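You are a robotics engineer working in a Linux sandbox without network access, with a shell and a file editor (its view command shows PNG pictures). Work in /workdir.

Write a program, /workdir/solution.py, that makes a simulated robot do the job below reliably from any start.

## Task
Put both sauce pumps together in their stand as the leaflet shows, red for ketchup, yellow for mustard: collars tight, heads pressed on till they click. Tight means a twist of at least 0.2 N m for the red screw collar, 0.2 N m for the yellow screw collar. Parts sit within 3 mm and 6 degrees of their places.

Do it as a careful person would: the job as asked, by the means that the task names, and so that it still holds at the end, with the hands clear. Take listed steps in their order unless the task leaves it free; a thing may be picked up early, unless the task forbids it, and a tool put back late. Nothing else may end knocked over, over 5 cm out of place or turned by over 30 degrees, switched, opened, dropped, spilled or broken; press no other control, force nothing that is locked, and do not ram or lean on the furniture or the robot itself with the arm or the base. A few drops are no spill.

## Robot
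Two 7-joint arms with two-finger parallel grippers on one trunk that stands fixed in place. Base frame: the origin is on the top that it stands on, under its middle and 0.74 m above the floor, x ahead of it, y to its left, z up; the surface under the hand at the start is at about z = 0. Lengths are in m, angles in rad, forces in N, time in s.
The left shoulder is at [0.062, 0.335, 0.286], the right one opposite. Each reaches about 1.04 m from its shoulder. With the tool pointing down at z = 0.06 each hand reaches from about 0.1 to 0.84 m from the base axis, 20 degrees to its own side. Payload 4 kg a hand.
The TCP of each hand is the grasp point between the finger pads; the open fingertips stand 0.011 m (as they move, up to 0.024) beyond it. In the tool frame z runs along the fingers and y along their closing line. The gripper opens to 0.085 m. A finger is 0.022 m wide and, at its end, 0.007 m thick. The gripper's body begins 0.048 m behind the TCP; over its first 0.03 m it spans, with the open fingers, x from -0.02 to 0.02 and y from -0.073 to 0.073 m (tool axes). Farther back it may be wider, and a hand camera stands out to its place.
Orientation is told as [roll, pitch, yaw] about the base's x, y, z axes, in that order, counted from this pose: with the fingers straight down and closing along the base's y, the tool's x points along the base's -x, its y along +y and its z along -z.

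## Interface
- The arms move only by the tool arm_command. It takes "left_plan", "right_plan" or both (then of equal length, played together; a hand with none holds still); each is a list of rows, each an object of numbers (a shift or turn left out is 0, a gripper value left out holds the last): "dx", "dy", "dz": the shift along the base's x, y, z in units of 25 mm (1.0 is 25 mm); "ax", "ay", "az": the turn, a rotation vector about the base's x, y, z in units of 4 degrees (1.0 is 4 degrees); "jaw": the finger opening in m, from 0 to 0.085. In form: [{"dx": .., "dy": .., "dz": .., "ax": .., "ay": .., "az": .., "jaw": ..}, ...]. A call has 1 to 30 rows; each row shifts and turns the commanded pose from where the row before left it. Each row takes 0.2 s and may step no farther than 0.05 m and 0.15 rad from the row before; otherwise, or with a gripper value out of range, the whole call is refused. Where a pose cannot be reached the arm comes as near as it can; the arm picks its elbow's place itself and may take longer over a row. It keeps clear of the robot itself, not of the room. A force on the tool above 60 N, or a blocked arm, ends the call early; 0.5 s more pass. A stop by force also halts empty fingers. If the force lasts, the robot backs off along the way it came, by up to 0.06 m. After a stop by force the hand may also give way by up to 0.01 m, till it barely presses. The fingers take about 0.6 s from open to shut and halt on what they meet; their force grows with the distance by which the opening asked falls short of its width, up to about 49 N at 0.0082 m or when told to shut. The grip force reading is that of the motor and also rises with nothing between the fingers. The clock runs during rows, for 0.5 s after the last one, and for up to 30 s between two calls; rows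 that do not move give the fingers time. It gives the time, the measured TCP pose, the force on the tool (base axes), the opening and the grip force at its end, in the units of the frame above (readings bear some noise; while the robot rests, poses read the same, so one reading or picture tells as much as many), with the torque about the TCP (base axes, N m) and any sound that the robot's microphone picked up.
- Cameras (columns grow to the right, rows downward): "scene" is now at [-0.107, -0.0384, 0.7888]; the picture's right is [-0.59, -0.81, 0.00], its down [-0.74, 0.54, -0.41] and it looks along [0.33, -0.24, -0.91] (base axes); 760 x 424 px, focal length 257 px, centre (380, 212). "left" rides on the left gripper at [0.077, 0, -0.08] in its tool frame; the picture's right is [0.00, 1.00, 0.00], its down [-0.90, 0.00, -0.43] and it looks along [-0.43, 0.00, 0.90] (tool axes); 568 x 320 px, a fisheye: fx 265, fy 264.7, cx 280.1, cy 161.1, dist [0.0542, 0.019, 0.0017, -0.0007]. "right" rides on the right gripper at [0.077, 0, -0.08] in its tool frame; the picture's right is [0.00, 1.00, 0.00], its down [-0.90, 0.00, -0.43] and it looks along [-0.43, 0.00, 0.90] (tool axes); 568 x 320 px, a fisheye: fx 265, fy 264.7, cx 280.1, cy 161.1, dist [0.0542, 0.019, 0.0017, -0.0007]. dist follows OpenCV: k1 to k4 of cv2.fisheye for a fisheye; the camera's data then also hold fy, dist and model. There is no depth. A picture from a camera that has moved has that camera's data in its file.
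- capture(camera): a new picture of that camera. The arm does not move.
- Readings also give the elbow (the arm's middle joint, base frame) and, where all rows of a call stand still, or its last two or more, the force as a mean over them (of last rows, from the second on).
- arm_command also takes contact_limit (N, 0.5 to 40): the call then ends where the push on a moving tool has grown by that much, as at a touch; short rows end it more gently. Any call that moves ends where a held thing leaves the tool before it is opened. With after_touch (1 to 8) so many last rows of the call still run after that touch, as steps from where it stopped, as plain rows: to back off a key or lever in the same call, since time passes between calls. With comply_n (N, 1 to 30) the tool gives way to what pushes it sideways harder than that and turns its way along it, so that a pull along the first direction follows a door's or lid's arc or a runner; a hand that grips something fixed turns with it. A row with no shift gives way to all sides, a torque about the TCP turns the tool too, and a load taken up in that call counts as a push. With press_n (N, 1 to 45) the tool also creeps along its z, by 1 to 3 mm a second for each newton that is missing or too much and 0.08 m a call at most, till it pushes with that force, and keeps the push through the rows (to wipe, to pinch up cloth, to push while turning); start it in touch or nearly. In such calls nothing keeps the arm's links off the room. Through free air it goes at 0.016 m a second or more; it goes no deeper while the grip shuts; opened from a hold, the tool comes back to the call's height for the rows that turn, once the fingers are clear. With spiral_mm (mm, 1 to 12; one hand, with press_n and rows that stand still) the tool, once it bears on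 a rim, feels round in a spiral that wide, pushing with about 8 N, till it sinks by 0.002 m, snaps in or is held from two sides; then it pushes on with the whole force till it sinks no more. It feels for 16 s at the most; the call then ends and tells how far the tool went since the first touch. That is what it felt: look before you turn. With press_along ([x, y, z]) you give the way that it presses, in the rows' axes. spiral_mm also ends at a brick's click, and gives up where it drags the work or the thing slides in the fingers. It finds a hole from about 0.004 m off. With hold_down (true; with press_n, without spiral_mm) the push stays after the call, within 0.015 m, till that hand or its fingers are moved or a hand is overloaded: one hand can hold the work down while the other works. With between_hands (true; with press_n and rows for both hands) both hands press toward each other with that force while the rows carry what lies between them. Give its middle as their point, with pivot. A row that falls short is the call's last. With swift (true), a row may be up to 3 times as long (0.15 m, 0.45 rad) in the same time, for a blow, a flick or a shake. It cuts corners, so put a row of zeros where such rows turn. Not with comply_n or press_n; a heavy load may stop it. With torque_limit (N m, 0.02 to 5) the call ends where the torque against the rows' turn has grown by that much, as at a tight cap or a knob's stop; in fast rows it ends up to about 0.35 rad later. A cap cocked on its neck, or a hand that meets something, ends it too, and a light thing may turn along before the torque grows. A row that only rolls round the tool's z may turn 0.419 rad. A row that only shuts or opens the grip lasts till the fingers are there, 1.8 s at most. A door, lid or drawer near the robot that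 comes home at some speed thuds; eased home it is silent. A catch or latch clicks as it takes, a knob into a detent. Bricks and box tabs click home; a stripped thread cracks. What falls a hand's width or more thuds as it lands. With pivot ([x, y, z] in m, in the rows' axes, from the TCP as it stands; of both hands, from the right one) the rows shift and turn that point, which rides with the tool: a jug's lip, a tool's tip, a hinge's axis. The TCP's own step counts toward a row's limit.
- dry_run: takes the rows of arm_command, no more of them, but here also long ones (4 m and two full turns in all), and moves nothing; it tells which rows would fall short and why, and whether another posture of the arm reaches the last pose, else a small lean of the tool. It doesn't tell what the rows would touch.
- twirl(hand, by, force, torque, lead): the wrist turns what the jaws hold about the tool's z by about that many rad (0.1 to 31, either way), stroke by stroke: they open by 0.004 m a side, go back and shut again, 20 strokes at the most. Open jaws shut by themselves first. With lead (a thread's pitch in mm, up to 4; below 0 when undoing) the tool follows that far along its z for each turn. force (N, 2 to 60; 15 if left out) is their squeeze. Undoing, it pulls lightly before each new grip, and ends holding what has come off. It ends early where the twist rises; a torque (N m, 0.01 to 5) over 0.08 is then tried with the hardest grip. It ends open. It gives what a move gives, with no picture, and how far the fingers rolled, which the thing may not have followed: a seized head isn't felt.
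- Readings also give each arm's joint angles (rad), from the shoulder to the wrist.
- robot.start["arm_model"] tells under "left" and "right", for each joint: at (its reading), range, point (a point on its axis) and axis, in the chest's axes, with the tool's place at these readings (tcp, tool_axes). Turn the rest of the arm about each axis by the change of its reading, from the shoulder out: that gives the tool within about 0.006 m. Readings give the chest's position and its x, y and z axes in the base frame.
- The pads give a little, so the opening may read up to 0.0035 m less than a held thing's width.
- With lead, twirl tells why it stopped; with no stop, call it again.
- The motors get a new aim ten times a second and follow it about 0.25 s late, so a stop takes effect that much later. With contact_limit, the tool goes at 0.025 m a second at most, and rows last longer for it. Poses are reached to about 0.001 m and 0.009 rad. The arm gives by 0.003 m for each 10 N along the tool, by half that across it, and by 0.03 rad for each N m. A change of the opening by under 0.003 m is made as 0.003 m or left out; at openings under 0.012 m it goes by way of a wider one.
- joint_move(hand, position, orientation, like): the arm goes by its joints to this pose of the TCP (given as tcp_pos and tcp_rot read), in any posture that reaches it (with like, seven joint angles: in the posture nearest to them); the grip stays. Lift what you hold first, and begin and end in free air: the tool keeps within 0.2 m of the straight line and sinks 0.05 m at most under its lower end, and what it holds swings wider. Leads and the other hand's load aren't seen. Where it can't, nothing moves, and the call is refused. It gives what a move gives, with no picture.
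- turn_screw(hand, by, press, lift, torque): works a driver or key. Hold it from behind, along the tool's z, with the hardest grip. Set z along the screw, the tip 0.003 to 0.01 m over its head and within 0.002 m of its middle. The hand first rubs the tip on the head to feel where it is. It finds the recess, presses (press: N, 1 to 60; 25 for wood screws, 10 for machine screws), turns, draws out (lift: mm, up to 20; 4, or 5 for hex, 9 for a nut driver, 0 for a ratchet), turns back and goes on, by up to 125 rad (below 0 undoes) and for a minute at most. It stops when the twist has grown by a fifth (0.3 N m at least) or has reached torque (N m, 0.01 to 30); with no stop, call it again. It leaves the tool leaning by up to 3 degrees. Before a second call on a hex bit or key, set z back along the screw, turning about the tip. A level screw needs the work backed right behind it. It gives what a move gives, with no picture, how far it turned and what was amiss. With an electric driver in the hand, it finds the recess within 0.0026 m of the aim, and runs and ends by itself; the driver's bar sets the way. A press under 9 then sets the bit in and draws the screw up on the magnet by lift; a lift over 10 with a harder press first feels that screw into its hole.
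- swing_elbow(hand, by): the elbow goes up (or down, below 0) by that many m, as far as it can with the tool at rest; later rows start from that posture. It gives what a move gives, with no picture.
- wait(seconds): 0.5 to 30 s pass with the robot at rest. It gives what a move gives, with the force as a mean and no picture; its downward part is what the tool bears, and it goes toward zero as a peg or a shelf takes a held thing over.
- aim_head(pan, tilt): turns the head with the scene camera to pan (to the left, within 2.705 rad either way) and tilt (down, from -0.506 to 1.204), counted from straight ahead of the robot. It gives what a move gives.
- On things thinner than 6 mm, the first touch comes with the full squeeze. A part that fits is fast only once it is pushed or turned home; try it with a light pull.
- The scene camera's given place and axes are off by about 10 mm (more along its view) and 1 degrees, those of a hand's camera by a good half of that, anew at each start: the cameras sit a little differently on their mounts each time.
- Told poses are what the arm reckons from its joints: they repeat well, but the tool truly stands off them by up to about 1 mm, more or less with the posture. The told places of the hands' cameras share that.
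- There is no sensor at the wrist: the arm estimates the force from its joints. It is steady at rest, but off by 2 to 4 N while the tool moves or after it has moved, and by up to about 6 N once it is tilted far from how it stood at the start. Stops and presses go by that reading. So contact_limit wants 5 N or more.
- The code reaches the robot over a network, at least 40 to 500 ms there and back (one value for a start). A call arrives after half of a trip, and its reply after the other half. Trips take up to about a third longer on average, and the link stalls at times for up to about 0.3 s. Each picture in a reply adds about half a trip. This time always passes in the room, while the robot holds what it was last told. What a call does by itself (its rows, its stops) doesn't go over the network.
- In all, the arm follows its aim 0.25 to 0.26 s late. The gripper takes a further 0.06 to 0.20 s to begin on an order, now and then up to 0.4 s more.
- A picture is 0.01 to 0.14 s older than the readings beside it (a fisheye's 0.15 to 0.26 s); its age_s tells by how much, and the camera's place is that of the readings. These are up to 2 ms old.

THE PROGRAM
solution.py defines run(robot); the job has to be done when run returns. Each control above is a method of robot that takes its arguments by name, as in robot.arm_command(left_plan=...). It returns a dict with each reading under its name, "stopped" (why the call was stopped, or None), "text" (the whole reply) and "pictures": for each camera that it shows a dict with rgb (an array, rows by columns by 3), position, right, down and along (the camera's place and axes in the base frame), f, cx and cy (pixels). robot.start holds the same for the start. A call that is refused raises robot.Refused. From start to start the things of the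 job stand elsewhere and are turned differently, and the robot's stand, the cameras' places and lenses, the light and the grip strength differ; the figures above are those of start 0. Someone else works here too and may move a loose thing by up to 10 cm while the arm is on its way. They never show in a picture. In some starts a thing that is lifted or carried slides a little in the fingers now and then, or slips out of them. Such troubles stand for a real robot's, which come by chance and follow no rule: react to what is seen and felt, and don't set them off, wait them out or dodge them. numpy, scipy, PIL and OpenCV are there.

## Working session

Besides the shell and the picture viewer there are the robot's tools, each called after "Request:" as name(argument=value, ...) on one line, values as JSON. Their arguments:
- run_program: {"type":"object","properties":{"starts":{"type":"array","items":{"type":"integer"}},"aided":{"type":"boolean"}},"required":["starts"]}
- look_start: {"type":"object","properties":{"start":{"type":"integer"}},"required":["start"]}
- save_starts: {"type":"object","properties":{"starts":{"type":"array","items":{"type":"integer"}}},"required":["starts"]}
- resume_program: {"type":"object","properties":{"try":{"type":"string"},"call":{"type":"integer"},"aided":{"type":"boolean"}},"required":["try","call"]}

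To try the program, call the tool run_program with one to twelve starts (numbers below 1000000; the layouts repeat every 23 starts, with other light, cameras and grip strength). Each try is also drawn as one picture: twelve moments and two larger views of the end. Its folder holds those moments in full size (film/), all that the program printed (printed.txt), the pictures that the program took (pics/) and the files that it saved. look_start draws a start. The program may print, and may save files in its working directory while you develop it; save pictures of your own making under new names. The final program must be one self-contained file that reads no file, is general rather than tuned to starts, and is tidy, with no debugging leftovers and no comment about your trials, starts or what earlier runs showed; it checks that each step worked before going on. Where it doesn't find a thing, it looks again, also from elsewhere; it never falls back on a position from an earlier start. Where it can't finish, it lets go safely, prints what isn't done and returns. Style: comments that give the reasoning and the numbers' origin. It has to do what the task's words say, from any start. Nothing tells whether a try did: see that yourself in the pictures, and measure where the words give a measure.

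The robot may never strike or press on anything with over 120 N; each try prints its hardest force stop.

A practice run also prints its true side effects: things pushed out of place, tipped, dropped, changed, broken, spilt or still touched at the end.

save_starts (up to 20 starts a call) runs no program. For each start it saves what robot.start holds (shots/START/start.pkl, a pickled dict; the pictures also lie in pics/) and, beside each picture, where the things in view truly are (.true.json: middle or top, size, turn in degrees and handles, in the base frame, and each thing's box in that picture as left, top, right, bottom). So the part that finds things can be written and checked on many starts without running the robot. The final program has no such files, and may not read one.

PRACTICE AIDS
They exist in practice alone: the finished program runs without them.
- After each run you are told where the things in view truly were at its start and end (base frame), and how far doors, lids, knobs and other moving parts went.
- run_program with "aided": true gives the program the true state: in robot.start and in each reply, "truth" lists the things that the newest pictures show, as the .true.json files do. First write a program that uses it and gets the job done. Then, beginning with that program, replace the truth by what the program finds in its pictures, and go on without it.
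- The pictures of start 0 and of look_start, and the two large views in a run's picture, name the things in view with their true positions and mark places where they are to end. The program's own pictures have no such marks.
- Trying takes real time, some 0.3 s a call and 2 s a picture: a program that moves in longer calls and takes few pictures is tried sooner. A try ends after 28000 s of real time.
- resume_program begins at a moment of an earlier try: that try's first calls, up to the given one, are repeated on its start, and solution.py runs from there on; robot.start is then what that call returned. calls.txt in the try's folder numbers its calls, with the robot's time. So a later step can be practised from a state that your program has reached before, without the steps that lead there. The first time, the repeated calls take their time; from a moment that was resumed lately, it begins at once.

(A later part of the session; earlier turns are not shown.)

View /workdir/tmp/a.png

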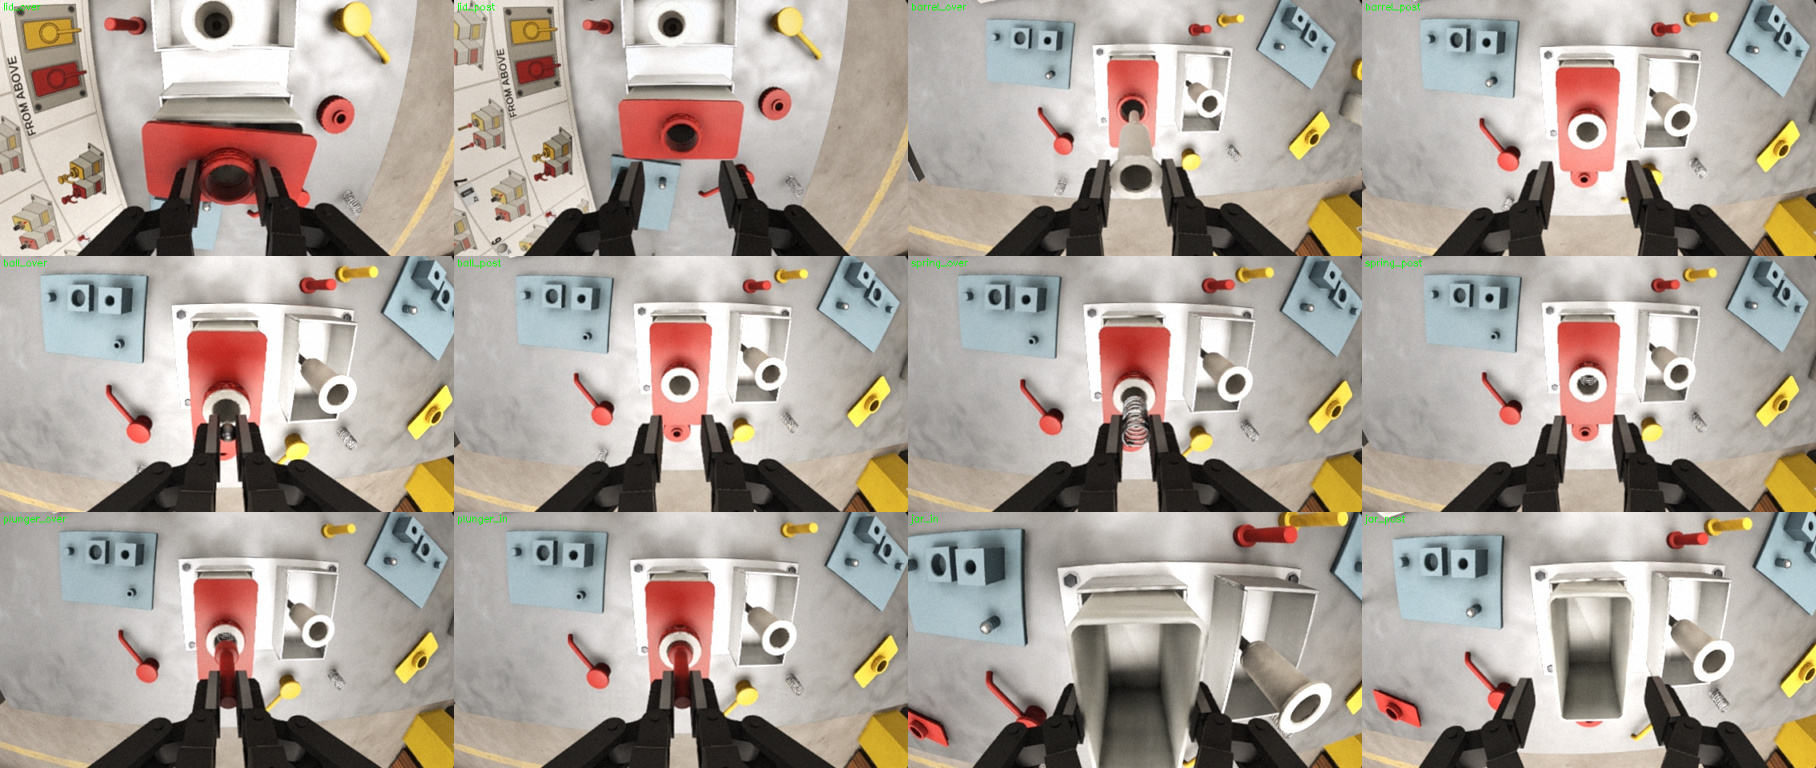

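```bash
cd /workdir && ls -R src dev tmp | head -80 && ls runs
```

```text
dev:
base0.py
cal0.py
dims.py
kin0.py
mont.py

src:
00_head.py
10_solids.py
20_view.py

tmp:
a.png
b.png
d1.py
d2.py
list.py
list.txt
m0.png
m1.png
m2.png
m3.png
o.py
x3.pkl
003_start3
004_start0
005_start3
006_start3
007_start3
008_start3
009_start3
```

```bash
cd /workdir && cat src/00_head.py src/10_solids.py src/20_view.py
```

```text
"""Assemble two sauce pumps in their stand."""
import itertools

import cv2
import numpy as np
from scipy import ndimage
from scipy.optimize import least_squares
from scipy.spatial.transform import Rotation

MM = 1e-3
DEG = np.pi / 180
EX, EY, EZ = np.eye(3)
TOOL_DOWN = np.diag([-1.0, 1.0, -1.0])  # the tool's axes at roll = pitch = yaw = 0
HANDS = ("left", "right")


# ---------------------------------------------------------------- small maths

def unit(v):
    v = np.asarray(v, float)
    return v / (np.linalg.norm(v, axis=-1, keepdims=True) + 1e-12)


def turn(vector):
    return Rotation.from_rotvec(vector).as_matrix()


def turn_vector(matrix):
    return Rotation.from_matrix(matrix).as_rotvec()


def turn_onto(a, b):
    """The smallest rotation that takes direction a to direction b."""
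    axis = np.cross(a, b)
    if np.linalg.norm(axis) < 1e-9:
        axis = np.cross(a, [0.6, 0.8, 0.0] if abs(a[2]) > 0.5 else EZ)
    return turn(unit(axis) * np.arccos(np.clip(unit(a) @ unit(b), -1, 1)))


def orthonormal(matrix):
    u, _, vt = np.linalg.svd(matrix)
    return u @ vt


class Pose:
    """A rigid placement: origin p and axes (the columns of R)."""

    def __init__(self, p=(0, 0, 0), R=None):
        self.p = np.array(p, float)
        self.R = np.eye(3) if R is None else np.array(R, float)

    @staticmethod
    def flat(x, y, z=0.0, yaw=0.0):
        return Pose((x, y, z), turn(EZ * yaw))

    def __call__(self, points):
        return np.asarray(points, float) @ self.R.T + self.p

    def __matmul__(self, other):
        return Pose(self(other.p), self.R @ other.R)

    def local(self, points):
        return (np.asarray(points, float) - self.p) @ self.R

    def inverse(self):
        return Pose(-self.p @ self.R, self.R.T)

    def shifted(self, by):
        return Pose(self.p + by, self.R)

    def turned(self, vector, about=None):
        about = self.p if about is None else about
        R = turn(vector)
        return Pose(about + R @ (self.p - about), R @ self.R)

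    def towards(self, other, share):
        R = turn(share * turn_vector(other.R @ self.R.T)) @ self.R
        return Pose(self.p + share * (other.p - self.p), R)

    def apart(self, other):
        """Distance and angle to another pose."""
        return np.linalg.norm(other.p - self.p), np.linalg.norm(turn_vector(other.R @ self.R.T))

    @property
    def axis(self):
        return self.R[:, 2]

    @property
    def tilt(self):
        return np.arccos(np.clip(self.R[2, 2], -1, 1))

    @property
    def yaw(self):
        return np.arctan2(self.R[1, 0] - self.R[0, 1], self.R[0, 0] + self.R[1, 1])


# ---------------------------------------------------------------- solids

class Solid:
    """A prism along its z with half widths a, b and corner radius r; a = b = r is a cylinder.

    `hole` is a solid cut out of it. `rims` names the outlines that show as edges in a
    picture: t(op), b(ottom), s(ides), or o for the outline of a sphere.
    """

    def __init__(self, a, b, r, z0, z1, at=None, hole=None, rims="tbs"):
        self.a, self.b, self.r, self.z0, self.z1 = a, b, r, z0, z1
        self.at, self.hole, self.rims = at or Pose(), hole, rims
        self.round = r >= max(a, b)

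    def _distance(self, q):
        dx, dy = np.abs(q[..., 0]) - self.a + self.r, np.abs(q[..., 1]) - self.b + self.r
        side = np.hypot(dx.clip(0), dy.clip(0)) + np.maximum(dx, dy).clip(None, 0) - self.r
        dz = np.maximum(self.z0 - q[..., 2], q[..., 2] - self.z1)
        return np.hypot(side.clip(0), dz.clip(0)) + np.maximum(side, dz).clip(None, 0)

    def distance(self, points):
        """Signed distance to the material; an open hole is taken to run on beyond its mouth."""
        q = self.at.local(points)
        d = self._distance(q)
        if self.hole:
            h = self.hole
            bore = Solid(h.a, h.b, h.r, h.z0 - (h.z0 <= self.z0), h.z1 + (h.z1 >= self.z1))
            inside = -bore._distance(q)
            d = np.where((d > 0) & (inside > 0), np.hypot(d, inside), np.maximum(d, inside))
        return d

    def _span(self, q, d):
        """Where the rays q + t d enter and leave the prism."""
        d = np.where(np.abs(d) < 1e-9, 1e-9, d)
        t0 = (np.array([-self.a, -self.b, self.z0]) - q) / d
        t1 = (np.array([self.a, self.b, self.z1]) - q) / d
        enter, leave = np.minimum(t0, t1).max(-1), np.maximum(t0, t1).min(-1)
        if self.round:
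            dd = d[..., 0] ** 2 + d[..., 1] ** 2
            mid = -(q[..., 0] * d[..., 0] + q[..., 1] * d[..., 1]) / dd
            half = np.sqrt((mid ** 2 - (q[..., 0] ** 2 + q[..., 1] ** 2 - self.a ** 2) / dd).clip(0))
            enter, leave = np.maximum(enter, mid - half), np.minimum(leave, mid + half)
        return enter, leave

    def crossed(self, points, eye):
        """The length of material on the way from each point to the eye."""
        q = self.at.local(points)
        d = self.at.local(eye) - q
        far = np.linalg.norm(d, axis=-1)
        d = d / far[..., None]
        enter, leave = self._span(q, d)
        enter, leave = enter.clip(0), np.minimum(leave, far)
        length = (leave - enter).clip(0)
        if self.hole:
            h0, h1 = self.hole._span(q, d)
            length = length - (np.minimum(leave, h1) - np.maximum(enter, h0)).clip(0)
        return length

    def outline(self, step):
        """Points round the cross-section, about `step` apart, and their outward normals."""
        points, normals = [], []
        a, b = self.a - self.r, self.b - self.r
        for k, (sx, sy) in enumerate(((1, 1), (-1, 1), (-1, -1), (1, -1))):
            n = max(int(1.57 * self.r / step + 0.5), 3 * self.round)
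            angle = (k + (np.arange(n) + 0.5) / max(n, 1)) * np.pi / 2
            arc = np.stack([np.cos(angle), np.sin(angle)], 1)
            points.append([sx * a, sy * b] + self.r * arc)
            normals.append(arc)
            n = int(2 * (b if k % 2 else a) / step + 0.37)
            along = (2 * np.arange(n) + 1) / max(n, 1) - 1
            normal = np.array([sx, 0] if k % 2 else [0, sy])
            points.append(normal * [self.a, self.b] + along[:, None] * ([0, b] if k % 2 else [a, 0]))
            normals.append(np.tile(normal, (n, 1)))
        return np.vstack(points), np.vstack(normals)

    def edges(self, eye, step, is_hole=False):
        """Points on the rims and on the silhouette as seen from the eye, with their tangents."""
        eye = self.at.local(eye)
        xy, normal = self.outline(step)
        points, tangents = [np.zeros((0, 3))], [np.zeros((0, 3))]
        if "o" in self.rims:
            middle = EZ * (self.z0 + self.z1) / 2
            face = turn_onto(EZ, eye - middle)[:, :2].T
            points.append(middle + xy @ face)
            tangents.append(normal[:, ::-1] * [-1, 1] @ face)
        for name, z in (("t", self.z1), ("b", self.z0)):
            if name in self.rims:
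                points.append(np.c_[xy, np.full(len(xy), z)])
                tangents.append(np.c_[-normal[:, 1], normal[:, 0], np.zeros(len(xy))])
        if "s" in self.rims:
            n = int((self.z1 - self.z0) / step + 0.37)
            heights = self.z0 + (self.z1 - self.z0) * (np.arange(n) + 0.5) / max(n, 1)
            for x, y in self._side_lines(eye[:2], is_hole):
                points.append(np.c_[np.full(n, x), np.full(n, y), heights])
                tangents.append(np.tile(EZ, (n, 1)))
        if self.hole:
            inner = self.hole.edges(eye, step, True)
            points.append(inner[0])
            tangents.append(inner[1])
        return self.at(np.vstack(points)), np.vstack(tangents) @ self.at.R.T

    def _side_lines(self, eye, is_hole):
        signs = np.array([[1, 1], [-1, 1], [-1, -1], [1, -1]])
        centres = signs * [self.a - self.r, self.b - self.r]
        if self.r == 0:
            return centres
        lines = []
        for sign, centre in zip(signs, centres):
            away = eye - centre
            far = np.linalg.norm(away)
            if far > self.r and not is_hole:
                for side in (-1, 1):
                    angle = np.arctan2(away[1], away[0]) + side * np.arccos(self.r / far)
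                    normal = np.array([np.cos(angle), np.sin(angle)])
                    if (normal * sign > 0).all():
                        lines.append(centre + self.r * normal)
        return lines


def box(w, d, z0, z1, r=0.0, x=0.0, y=0.0, **more):
    """A box of width w and depth d, all in mm."""
    return Solid(w / 2 * MM, d / 2 * MM, r * MM, z0 * MM, z1 * MM, Pose((x * MM, y * MM, 0)), **more)


def cylinder(diameter, z0, z1, **more):
    return box(diameter, diameter, z0, z1, diameter / 2, **more)


def rod(diameter, start, end):
    way = np.subtract(end, start)
    solid = cylinder(diameter, 0, np.linalg.norm(way), rims="s")
    solid.at = Pose(np.multiply(start, MM), turn_onto(EZ, unit(way)))
    return solid


# ---------------------------------------------------------------- pictures

class View:
    """A picture with its camera. `mount` corrects the told camera pose, in the camera's axes."""

    def __init__(self, picture, camera, mount=None):
        self.camera, self.rgb = camera, np.asarray(picture["rgb"], np.uint8)
        axes = np.array([picture["right"], picture["down"], picture["along"]]).T
        self.told = Pose(picture["position"], orthonormal(axes))
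        self.pose = self.told @ (mount or Pose())
        self.focal = np.array([picture["f"], picture.get("fy", picture["f"])])
        self.centre = np.array([picture["cx"], picture["cy"]])
        self.fisheye = picture["dist"] if picture.get("model") == "fisheye" else None
        self.size = np.array(self.rgb.shape[1::-1])
        self.smooth = cv2.GaussianBlur(self.rgb.astype(np.float32), (0, 0), 0.6)
        self.free = np.ones(self.rgb.shape[:2], np.float32)  # 0 where the robot hides the room

    def _stretch(self, angle):
        k, a2 = self.fisheye, angle * angle
        return 1 + a2 * (k[0] + a2 * (k[1] + a2 * (k[2] + a2 * k[3])))

    def project(self, points):
        q = self.pose.local(points)
        if self.fisheye is None:
            return q[..., :2] / q[..., 2:].clip(1e-3) * self.focal + self.centre
        off = np.hypot(q[..., 0], q[..., 1]) + 1e-12
        angle = np.arctan2(off, q[..., 2]).clip(0, 1.6)
        return q[..., :2] * (angle * self._stretch(angle) / off)[..., None] * self.focal + self.centre

    def rays(self, pixels):
        m = (np.asarray(pixels, float) - self.centre) / self.focal
        off = np.linalg.norm(m, axis=-1) + 1e-12
        angle = np.arctan(off)
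        if self.fisheye is not None:
            for _ in range(12):
                angle = off / self._stretch(angle)
        return np.concatenate([m * (np.sin(angle) / off)[..., None], np.cos(angle)[..., None]], -1) @ self.pose.R.T

    def on_level(self, pixels, z):
        """Where the rays of these pixels meet the level z."""
        d = self.rays(pixels)
        return self.pose.p + d * ((z - self.pose.p[2]) / d[..., 2].clip(None, -1e-3))[..., None]

    def shows(self, pixels, border=3):
        inside = ((pixels >= border) & (pixels <= self.size - 1 - border)).all(-1)
        return inside & (sample(self.free, pixels) > 0.99)


def sample(image, pixels):
    """Bilinear look-up of an array of pixel positions."""
    flat = np.asarray(pixels, np.float32).reshape(-1, 2)
    n, width = len(flat), 1024  # cv2.remap takes maps with sides under 32768
    flat = np.concatenate([flat, np.zeros((-n % width or width, 2), np.float32)]).reshape(-1, width, 2)
    values = cv2.remap(image, flat, None, cv2.INTER_LINEAR, borderMode=cv2.BORDER_REPLICATE)
    return values.reshape(-1, *image.shape[2:])[:n].reshape(*np.shape(pixels)[:-1], *image.shape[2:])
```

```bash
cd /workdir && cat solution.py
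```

```text
import numpy as np, cv2, time, pickle
from scipy.spatial.transform import Rotation as Rot
R0=np.diag([-1.,1,-1])
def rz(a): return Rot.from_rotvec([0,0,a]).as_matrix()
def rot(v): return Rot.from_rotvec(v).as_matrix()
class X:
    def __init__(s,robot):
        s.r=robot; s.last=robot.start; s.n=0; s.log=[]; s.cmd={h:s.pose(h) for h in ('left','right')}
    def pose(s,h):
        return np.array(s.last[h+'_tcp_pos']), Rot.from_euler('xyz',s.last[h+'_tcp_rot']).as_matrix()@R0
    def call(s,name,**k):
        t=time.time()
        r=getattr(s.r,name)(**k)
        if 'left_tcp_pos' in r: s.last=r
        s.n+=1
        if r.get('stopped'): print('STOP',s.n,r['stopped'])
        return r
    def rows(s,h,p,R,step=.04,ang=.12,jaw=None):
        p0,Rc=s.cmd[h]
        if np.abs(p0-s.pose(h)[0]).max()>.0012 or np.linalg.norm(Rot.from_matrix(Rc@s.pose(h)[1].T).as_rotvec())>.012: p0,Rc=s.pose(h); print('  resync')
        s.cmd[h]=(np.array(p,float),R); dp=np.array(p)-p0; w=Rot.from_matrix(R@Rc.T).as_rotvec()
        n=max(1,int(np.ceil(max(np.linalg.norm(dp)/step,np.linalg.norm(w)/ang))))
        d=dp/n/.025; a=np.degrees(w)/n/4
        row=dict(dx=d[0],dy=d[1],dz=d[2],ax=a[0],ay=a[1],az=a[2])
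        if jaw is not None: row['jaw']=jaw
        return [{k:float(v) for k,v in row.items()} for _ in range(n)]
    def go(s,h,p,R,step=.04,jaw=None,**k):
        rows=s.rows(h,p,R,step,jaw=jaw)
        while rows:
            r=s.call('arm_command',**{h+'_plan':rows[:30]},**k); rows=rows[30:]
            if r['stopped']: break
        p1,R1=s.pose(h)
        print('  err',np.round((p1-p)*1000,1),np.round(np.degrees(Rot.from_matrix(R1@R.T).as_rotvec()),2),r[h+'_contact_force'])
        return r
    def snap(s,cam,tag):
        r=s.call('capture',camera=cam)
        pic=dict(r['pictures'][cam]); pic['rgb']=np.array(pic['rgb'])
        pickle.dump(dict(pic=pic,last={k:v for k,v in s.last.items() if k!='pictures'},truth=r.get('truth')),open(f'{tag}.pkl','wb'))
        cv2.imwrite(f'{tag}.png',pic['rgb'][:,:,::-1])
        return r
CAM_P=np.array([.077,0,-.08])
def look_pose(target,d,dist,up=None):
    """tool pose with camera looking along d at target from dist; picture's down = up-projected"""
    d=np.array(d,float); d/=np.linalg.norm(d)
    dn=np.array(up,float); dn-=d*(dn@d); dn/=np.linalg.norm(dn)
    rt=np.cross(dn,d)
    C=np.array([[0,1,0],[-.902,0,-.4317],[-.4317,0,.902]]).T
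    R=np.array([rt,dn,d]).T@C.T
    u,_,v=np.linalg.svd(R); R=u@v
    return np.array(target)-d*dist-R@CAM_P,R
def rodrigues(axis,ang):
    K=np.array([[0,-axis[2],axis[1]],[axis[2],0,-axis[0]],[-axis[1],axis[0],0]])
    return np.eye(3)+np.sin(ang)[:,None,None]*K+(1-np.cos(ang))[:,None,None]*(K@K)
class Chain:
    def __init__(s,start,h):
        m=start['arm_model'][h]; c=np.array(start['chest position'])
        s.q0=np.array(m['at']); s.lo,s.hi=np.array(m['range']).T
        s.pt=np.array(m['point'])+c; s.ax=np.array(m['axis']); s.ax/=np.linalg.norm(s.ax,axis=1)[:,None]
        s.tcp=np.array(m['tcp'])+c; u,_,v=np.linalg.svd(np.array(m['tool_axes']).T); s.R=u@v
    def fk(s,q):
        q=np.atleast_2d(q); n=len(q); R=np.tile(np.eye(3),(n,1,1)); t=np.zeros((n,3)); P=np.empty((n,7,3)); A=np.empty((n,7,3))
        for i in range(7):
            P[:,i]=R@s.pt[i]+t; A[:,i]=R@s.ax[i]
            R=R@rodrigues(s.ax[i],q[:,i]-s.q0[i]); t=P[:,i]-R@s.pt[i]
        return R@s.tcp+t,R@s.R,P,A
    def jac(s,p,P,A): return np.concatenate([np.cross(A,p[:,None]-P),A],2).transpose(0,2,1)
    def ik(s,p,R,seeds,it=60,m=.12):
        q=seeds.copy()
        for _ in range(it):
            p1,R1,P,A=s.fk(q)
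            e=np.concatenate([p-p1,.3*Rot.from_matrix(R@R1.transpose(0,2,1)).as_rotvec()],1)
            J=s.jac(p1,P,A); J[:,3:]*=.3
            d=(J.transpose(0,2,1)@np.linalg.solve(J@J.transpose(0,2,1)+1e-4*np.eye(6),e[...,None]))[...,0]
            d*=np.minimum(1,.4/np.abs(d).max(1).clip(1e-9))[:,None]
            q=q+d
            q[:,::2]=(q[:,::2]+np.pi)%(2*np.pi)-np.pi
            q[:,1::2]=q[:,1::2].clip(s.lo[1::2]+m,s.hi[1::2]-m)
        ok=(np.linalg.norm(e,axis=1)<3e-4)&(q>s.lo+m*.99).all(1)&(q<s.hi-m*.99).all(1)
        return q[ok]
    def best(s,p,R,qc):
        rng=np.random.default_rng(0)
        q=s.ik(np.array(p,float),R,np.clip(qc+rng.normal(size=(100,7))*np.linspace(0,1.3,100)[:,None],s.lo,s.hi))
        if not len(q): return None
        c=-6*s.fk(q)[2][:,3,2]+.15*np.abs(q-qc).sum(1)+3*(np.sign(q[:,5])!=np.sign(qc[5]))
        return q[np.argmin(c)]
def jm(x,h,p,R,ch):
    qc=np.array(x.last[h+'_joint angles']); q=ch[h].best(p,R,qc)
    if q is None: print('NO IK',h,p); return False
    try:
        r=x.call('joint_move',hand=h,position=[float(v) for v in p],orientation=[float(v) for v in Rot.from_matrix(R@R0.T).as_euler('xyz')],like=[float(v) for v in q])
    except x.r.Refused as e:
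        print('REFUSED',e,np.round(qc,2),np.round(q,2)); return False
    p1,R1=x.pose(h)
    x.cmd[h]=(np.array(p,float),R)
    return True
def over(t,h,yaw,tilt=0.,):
    Rz=rz(np.radians(yaw)); a=np.radians(tilt)
    d=Rz@np.array([np.sin(a),0,-np.cos(a)]); dn=Rz@np.array([np.cos(a),0,np.sin(a)])
    return look_pose(t,d,h,dn)
def down(yaw): return rz(np.radians(yaw))@R0
def tip(g): return .0112+np.sqrt(.0575**2-(g/2-.0057)**2)-.044
def jaw(x,h,g):
    r=x.call('arm_command',**{h+'_plan':[dict(jaw=g)]}); print('   jaw',g,'->',r[h+'_finger_gap'],r[h+'_gripper_force'],r[h+'_contact_force']); return r
def still(x,cam,tag):
    x.call('wait',seconds=.6); return x.snap(cam,tag)
def say(r,h): print('   >>',r[h+'_tcp_pos'],r[h+'_tcp_rot'],'F',r[h+'_contact_force'],'M',r[h+'_moment'],r[h+'_finger_gap'],[(k,v) for k,v in r.items() if k not in ('text','truth','pictures','t','stopped','chest position','chest axes','head pan, tilt') and not k.startswith(('left_','right_')) and 'joints allow' not in k])
def tr(r,*names):
    for t in r.get('truth') or []:
        if any(n in t['name'] for n in names) and np.hypot(t['centre'][0]-.45,t['centre'][1])<.07: print('      T',t['name'],t['centre'],t['yaw'],t['tilt'],t['foot_top_z'])
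def fine(x,h,p,R,n=2):
    for i in range(n):
        p0,R1=x.pose(h)
        if np.linalg.norm(p0-p)<.0005 and np.linalg.norm(Rot.from_matrix(R1@R.T).as_rotvec())<.004: break
        x.go(h,p,R)
def vert(x,h,dz,step=.005,**k):
    n=int(np.ceil(abs(dz)/step)) or 1
    r=x.call('arm_command',**{h+'_plan':[dict(dz=dz/n/.025)]*n},**k); say(r,h); return r
def pick(x,ch,h,xy,yaw,w,zt,close=0,hi=.22):
    R=down(yaw); z=zt+tip(w)
    jm(x,h,[*xy,hi],R,ch); jaw(x,h,min(w+.02,.085)); x.go(h,[*xy,z+.02],R); x.go(h,[*xy,z],R,step=.01)
    jaw(x,h,close); x.go(h,[*xy,hi],R,step=.03); return z

def press(x,h,n,rows=2,**k):
    r=x.call('arm_command',**{h+'_plan':[{'dz':0}]*rows},press_n=n,**k); say(r,h); x.cmd[h]=x.pose(h); return r
def run(robot):
    x=X(robot); ch={h:Chain(robot.start,h) for h in ('left','right')}; h='right'
    jm(x,'left',[.3,.55,.4],down(0),ch)
    B=np.array([.45,-.002])
    def put(yaw,z,over,name,w,f=None):
        print('=====',name,x.n)
        R=down(yaw); jm(x,h,[*B,.3],R,ch); x.go(h,[*B,z+over],R); tr(still(x,h,name+'_over'),name)
        t=x.last['t']
        if f: r=press(x,h,f,spiral_mm=4)
        else: r=vert(x,h,-over,contact_limit=6)
        print('   short by',r[h+'_tcp_pos'][2]-z,'took',r['t']-t)
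        tr(still(x,h,name+'_in'),name)
        if r[h+'_tcp_pos'][2]-z>.004: raise SystemExit
        r=jaw(x,h,w+.012); p=x.pose(h)[0]; x.go(h,p+[0,0,.06],R);  tr(still(x,h,name+'_post'),name); x.go(h,[*B,.28],R)
    z=pick(x,ch,h,(.294,-.386),-82,.058,.07,hi=.3); put(0,z+.006,.055,'jar',.058,10)
    z=pick(x,ch,h,(.598,-.379),-17,.035,.012); put(-90,z+.100,.011,'lid',.036,10)
    z=pick(x,ch,h,(.389,-.365),-20,.034,.105,hi=.3); put(0,z+.015+.005,.11,'barrel',.034)
    z=pick(x,ch,h,(.422,-.134),-9,.012,.022); put(0,.130+tip(.012),.015,'ball',.012)
    z=pick(x,ch,h,(.649,-.152),0,.018,.028); put(0,.130+tip(.018),.035,'spring',.018)
    z=pick(x,ch,h,(.356,.096),180,.010,.045,hi=.3); put(0,z+.110,.03,'plunger',.010)
    jaw(x,h,.085)
    for i,yaw in enumerate((0,-90)):
        p,R=over([*B,.15],.14,yaw,30); jm(x,h,p,R,ch); tr(still(x,h,f'stem{i}'),'red','barrel','spring','ball')
    x.go(h,[*B,.3],R)
    z=pick(x,ch,h,(.585,-.007),0,.045,.005,hi=.3)
    jm(x,h,[*B,.3],down(0),ch); print(z,x.n)
```

```bash
cd /workdir && ls runs/009_start3 && tail -40 runs/009_start3/printed.txt && tail -12 runs/009_start3/calls.txt && cat tmp/list.txt | head -60
```

```text
ball_in.pkl
ball_in.png
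ball_over.pkl
ball_over.png
ball_post.pkl
ball_post.png
barrel_in.pkl
barrel_in.png
barrel_over.pkl
barrel_over.png
barrel_post.pkl
barrel_post.png
calls.txt
film
film.png
jar_in.pkl
jar_in.png
jar_over.pkl
jar_over.png
jar_post.pkl
jar_post.png
lid_in.pkl
lid_in.png
lid_over.pkl
lid_over.png
lid_post.pkl
lid_post.png
pics
plunger_in.pkl
plunger_in.png
plunger_over.pkl
plunger_over.png
printed.txt
solution.py
spring_in.pkl
spring_in.png
spring_over.pkl
spring_over.png
spring_post.pkl
spring_post.png
  err [-0.3 -0.3  0.1] [-0.11  0.02  0.  ] [0.9, 2.0, 0.5]
===== ball 61
  err [ 0.4  0.4 -0.3] [0. 0. 0.] [1.6, 0.2, 1.6]
      T valve ball [0.45, -0.002, 0.152] 90.0 0 [0.146, 0.158]
   >> [0.4499, -0.0021, 0.154] [-0.002, 0.002, 0.0] F [-1.0, 0.7, 2.1] M [0.0, -0.14, 0.05] 0.0121 []
   short by -0.0006992173859784179 took 1.5999999999999943
      T valve ball [0.45, -0.002, 0.137] 90.0 0 [0.131, 0.143]
   jaw 0.024 -> 0.0245 0.1 [-1.0, 0.8, 2.3]
  resync
  err [ 0.  -0.4  1. ] [0.   0.11 0.  ] [1.1, 1.9, -0.3]
      T valve ball [0.45, -0.003, 0.073] 88.0 66 [0.065, 0.082]
  err [-0.4 -0.2  0.1] [0.   0.11 0.  ] [-2.4, 1.5, 1.6]
   jaw 0.038 -> 0.0383 0.2 [0.4, 1.7, 2.1]
  err [0.8 0.  0.6] [-0.11  0.11  0.  ] [1.5, 0.9, 1.0]
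  err [-0.1  0.  -0.3] [-0.11  0.23  0.  ] [2.0, 2.8, 1.1]
   jaw 0 -> 0.0176 39.3 [2.1, 2.7, 1.5]
  err [0.1 0.  0.3] [0.   0.23 0.  ] [1.7, 0.5, 1.0]
===== spring 79
  err [-0.4 -0.4 -0.4] [ 0.11  0.11 -0.  ] [-0.3, 0.1, 0.5]
      T pump spring [0.451, -0.002, 0.157] -37.0 0 [0.137, 0.177]
   >> [0.4497, -0.002, 0.1544] [0.002, 0.002, 0.0] F [1.3, 0.5, 2.0] M [-0.01, 0.15, 0.16] 0.0176 []
   short by -0.00020522624291277602 took 2.6999999999999886
      T pump spring [0.45, -0.002, 0.122] -37.0 0 [0.102, 0.142]
   jaw 0.03 -> 0.0295 0.1 [1.3, 0.5, 2.1]
  resync
  err [ 0.2 -0.2  0.1] [-0.11 -0.17 -0.  ] [0.6, 0.5, -0.2]
      T pump spring [0.45, -0.002, 0.089] -33.0 0 [0.069, 0.109]
  err [-0.1 -0.5  0. ] [-0.11 -0.17 -0.  ] [1.6, 1.4, -0.5]
   jaw 0.03 -> 0.0295 0.0 [0.6, 1.8, 2.1]
  err [0.3 0.6 0.1] [ 0.11 -0.   -0.02] [2.0, -0.3, 1.7]
  err [-0.3 -0.5 -0.9] [ 0.    0.   -0.02] [0.3, 0.3, 2.0]
   jaw 0 -> 0.0108 39.1 [0.3, 0.3, 2.2]
  err [ 0.1 -0.1  0.2] [ 0.    0.   -0.02] [0.9, 2.3, -0.4]
===== plunger 97
  err [ 0.6  0.4 -0.3] [-0.11 -0.06 -0.23] [1.1, -0.1, 1.3]
      T red plunger [0.45, -0.002, 0.174] -119.0 0 [0.141, 0.207]
STOP 102 stopped in row 5 (right hand): the force on the tool changed by as much as was asked; the commanded pose now lies on the row's line, as far along as the tool got
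   >> [0.4501, -0.0017, 0.1934] [-0.002, -0.001, -0.002] F [-1.0, -0.3, 0.2] M [0.06, -0.21, -0.09] 0.0108 [('stopped in row 5 (right hand)', "the force on the tool changed by as much as was asked; the commanded pose now lies on the row's line, as far along as the tool got")]
   short by 0.013704261027446568 took 2.1999999999999886
      T red plunger [0.45, -0.002, 0.158] -119.0 0 [0.125, 0.191]
93 187.9 s arm_command
94 189.8 s arm_command
95 191.1 s arm_command
96 192.2 s arm_command
97 194.5 s arm_command
98 205.3 s joint_move
99 206.7 s arm_command
100 207.9 s wait
101 208.2 s capture
102 210.1 s arm_command
103 211.4 s wait
104 211.6 s capture
== start 0 16 [0.4507, 0.0923, 0.3121] [0.4608, -0.3567, 0.2977] [-0.627, 1.154] [0.0001, -0.0, 0.2858]
   leaflet              [0.418, 0.161, 0.133] [0.42, 0.193, 0.265] -20.0 0 
   pump barrel          [0.529, -0.284, 0.057] [0.034, 0.034, 0.113] -83.0 0 
   pump barrel          [1.05, -0.125, 0.057] [0.034, 0.034, 0.113] 43.0 0 
   pump spring          [0.266, 0.001, 0.009] [0.018, 0.018, 0.04] -5.0 90 
   pump spring          [0.586, -0.273, 0.02] [0.018, 0.018, 0.04] -169.0 0 
   red jar lid          [0.207, -0.29, 0.013] [0.058, 0.11, 0.025] 89.0 0 
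   red plunger          [0.466, -0.03, 0.033] [0.019, 0.019, 0.066] -17.0 0 
   red pump head        [0.362, -0.288, 0.015] [0.036, 0.097, 0.03] 175.0 0 
   red screw collar     [0.419, -0.121, 0.015] [0.045, 0.045, 0.024] 98.0 9 
   sauce jar            [0.066, -0.161, 0.05] [0.058, 0.11, 0.1] -20.0 0 
   sauce jar            [0.955, -0.11, 0.05] [0.058, 0.11, 0.1] -165.0 0 
   valve ball           [0.33, -0.11, 0.027] [0.012, 0.012, 0.012] 15.0 0 
   yellow jar lid       [0.922, -0.297, 0.013] [0.058, 0.11, 0.025] 79.0 0 
   yellow plunger       [0.789, -0.361, 0.033] [0.019, 0.019, 0.066] -121.0 0 
   yellow pump head     [0.762, -0.209, 0.015] [0.036, 0.097, 0.03] 124.0 0 
   yellow screw collar  [0.554, -0.048, 0.012] [0.045, 0.045, 0.024] 71.0 0 
== start 1 16 [0.4475, 0.1061, 0.2738] [0.3738, -0.2676, 0.3353] [0.101, 0.99] [-0.0, -0.0, 0.2858]
   pump barrel          [0.39, -0.186, 0.057] [0.034, 0.034, 0.113] 110.0 0 
   pump barrel          [0.511, -0.063, 0.063] [0.034, 0.034, 0.113] 126.0 0 
   pump spring          [0.302, 0.231, 0.02] [0.018, 0.018, 0.04] 49.0 0 
   pump spring          [0.728, -0.026, 0.02] [0.018, 0.018, 0.04] 81.0 0 
   red jar lid          [0.724, -0.135, 0.013] [0.058, 0.11, 0.025] -154.0 0 
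   red plunger          [0.362, -0.105, 0.008] [0.019, 0.019, 0.066] -48.0 94 
   red pump head        [0.645, 0.002, 0.015] [0.036, 0.097, 0.03] 154.0 0 
   red screw collar     [0.819, -0.372, 0.012] [0.045, 0.045, 0.024] 20.0 0 
   sauce jar            [0.121, 0.138, 0.05] [0.058, 0.11, 0.1] -168.0 0 
   sauce jar            [0.839, -0.235, 0.05] [0.058, 0.11, 0.1] 135.0 0 
   valve ball           [0.355, 0.038, 0.027] [0.012, 0.012, 0.012] 150.0 0 
   valve ball           [0.617, -0.248, 0.027] [0.012, 0.012, 0.012] 122.0 0 
   yellow jar lid       [0.201, 0.298, 0.013] [0.058, 0.11, 0.025] 126.0 0 
   yellow plunger       [0.591, 0.074, 0.033] [0.019, 0.019, 0.066] 135.0 0 
   yellow pump head     [0.535, 0.128, 0.015] [0.036, 0.097, 0.03] -67.0 0 
   yellow screw collar  [0.418, 0.188, 0.012] [0.045, 0.045, 0.024] 109.0 0 
== start 2 16 [0.448, 0.1037, 0.3125] [0.4665, -0.279, 0.3597] [0.016, 1.025] [0.0, 0.0, 0.2857]
   drying board         [0.315, 0.05, 0.02] [0.16, 0.11, 0.04] 138.0 0 
   pump barrel          [0.172, 0.274, 0.057] [0.034, 0.034, 0.113] 176.0 0 
   pump barrel          [0.677, -0.29, 0.067] [0.034, 0.034, 0.113] -163.0 0 
   pump spring          [0.162, 0.04, 0.02] [0.018, 0.018, 0.04] -8.0 0 
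   pump spring          [0.79, -0.069, 0.02] [0.018, 0.018, 0.04] 166.0 0 
   red jar lid          [0.675, -0.035, 0.013] [0.058, 0.11, 0.025] 133.0 0 
   red plunger          [0.912, -0.273, 0.033] [0.019, 0.019, 0.066] -106.0 0 
   red pump head        [0.381, -0.184, 0.015] [0.036, 0.097, 0.03] 53.0 0 
   red screw collar     [0.75, -0.143, 0.012] [0.045, 0.045, 0.024] -11.0 0 
   sauce jar            [0.112, 0.165, 0.05] [0.058, 0.11, 0.1] 46.0 0 
   sauce jar            [0.756, -0.398, 0.05] [0.058, 0.11, 0.1] -91.0 0 
   valve ball           [0.373, 0.04, 0.027] [0.012, 0.012, 0.012] 138.0 0 
   yellow jar lid       [0.32, 0.289, 0.013] [0.058, 0.11, 0.025] -60.0 0 
   yellow plunger       [0.508, 0.119, 0.033] [0.019, 0.019, 0.066] -95.0 0 
   yellow pump head     [0.461, 0.188, 0.015] [0.036, 0.097, 0.03] 30.0 0 
   yellow screw collar  [0.576, 0.032, 0.012] [0.045, 0.045, 0.024] -176.0 0 
== start 3 16 [0.3927, 0.2403, 0.3656] [0.4383, -0.1387, 0.3342] [0.093, 0.998] [-0.0001, 0.0, 0.2857]
   pump barrel          [0.389, -0.365, 0.057] [0.034, 0.034, 0.113] 174.0 0 
   pump barrel          [0.443, 0.088, 0.063] [0.034, 0.034, 0.113] -40.0 0 
   pump spring          [0.573, 0.191, 0.02] [0.018, 0.018, 0.04] 35.0 0 
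   pump spring          [0.649, -0.152, 0.02] [0.018, 0.018, 0.04] -33.0 0 
   red jar lid          [0.598, -0.379, 0.013] [0.058, 0.11, 0.025] 163.0 0 
   red plunger          [0.356, 0.096, 0.033] [0.019, 0.019, 0.066] 62.0 0 
   red pump head        [0.522, -0.144, 0.015] [0.036, 0.097, 0.03] -57.0 0 
   red screw collar     [0.585, -0.007, 0.012] [0.045, 0.045, 0.024] -53.0 0 
```

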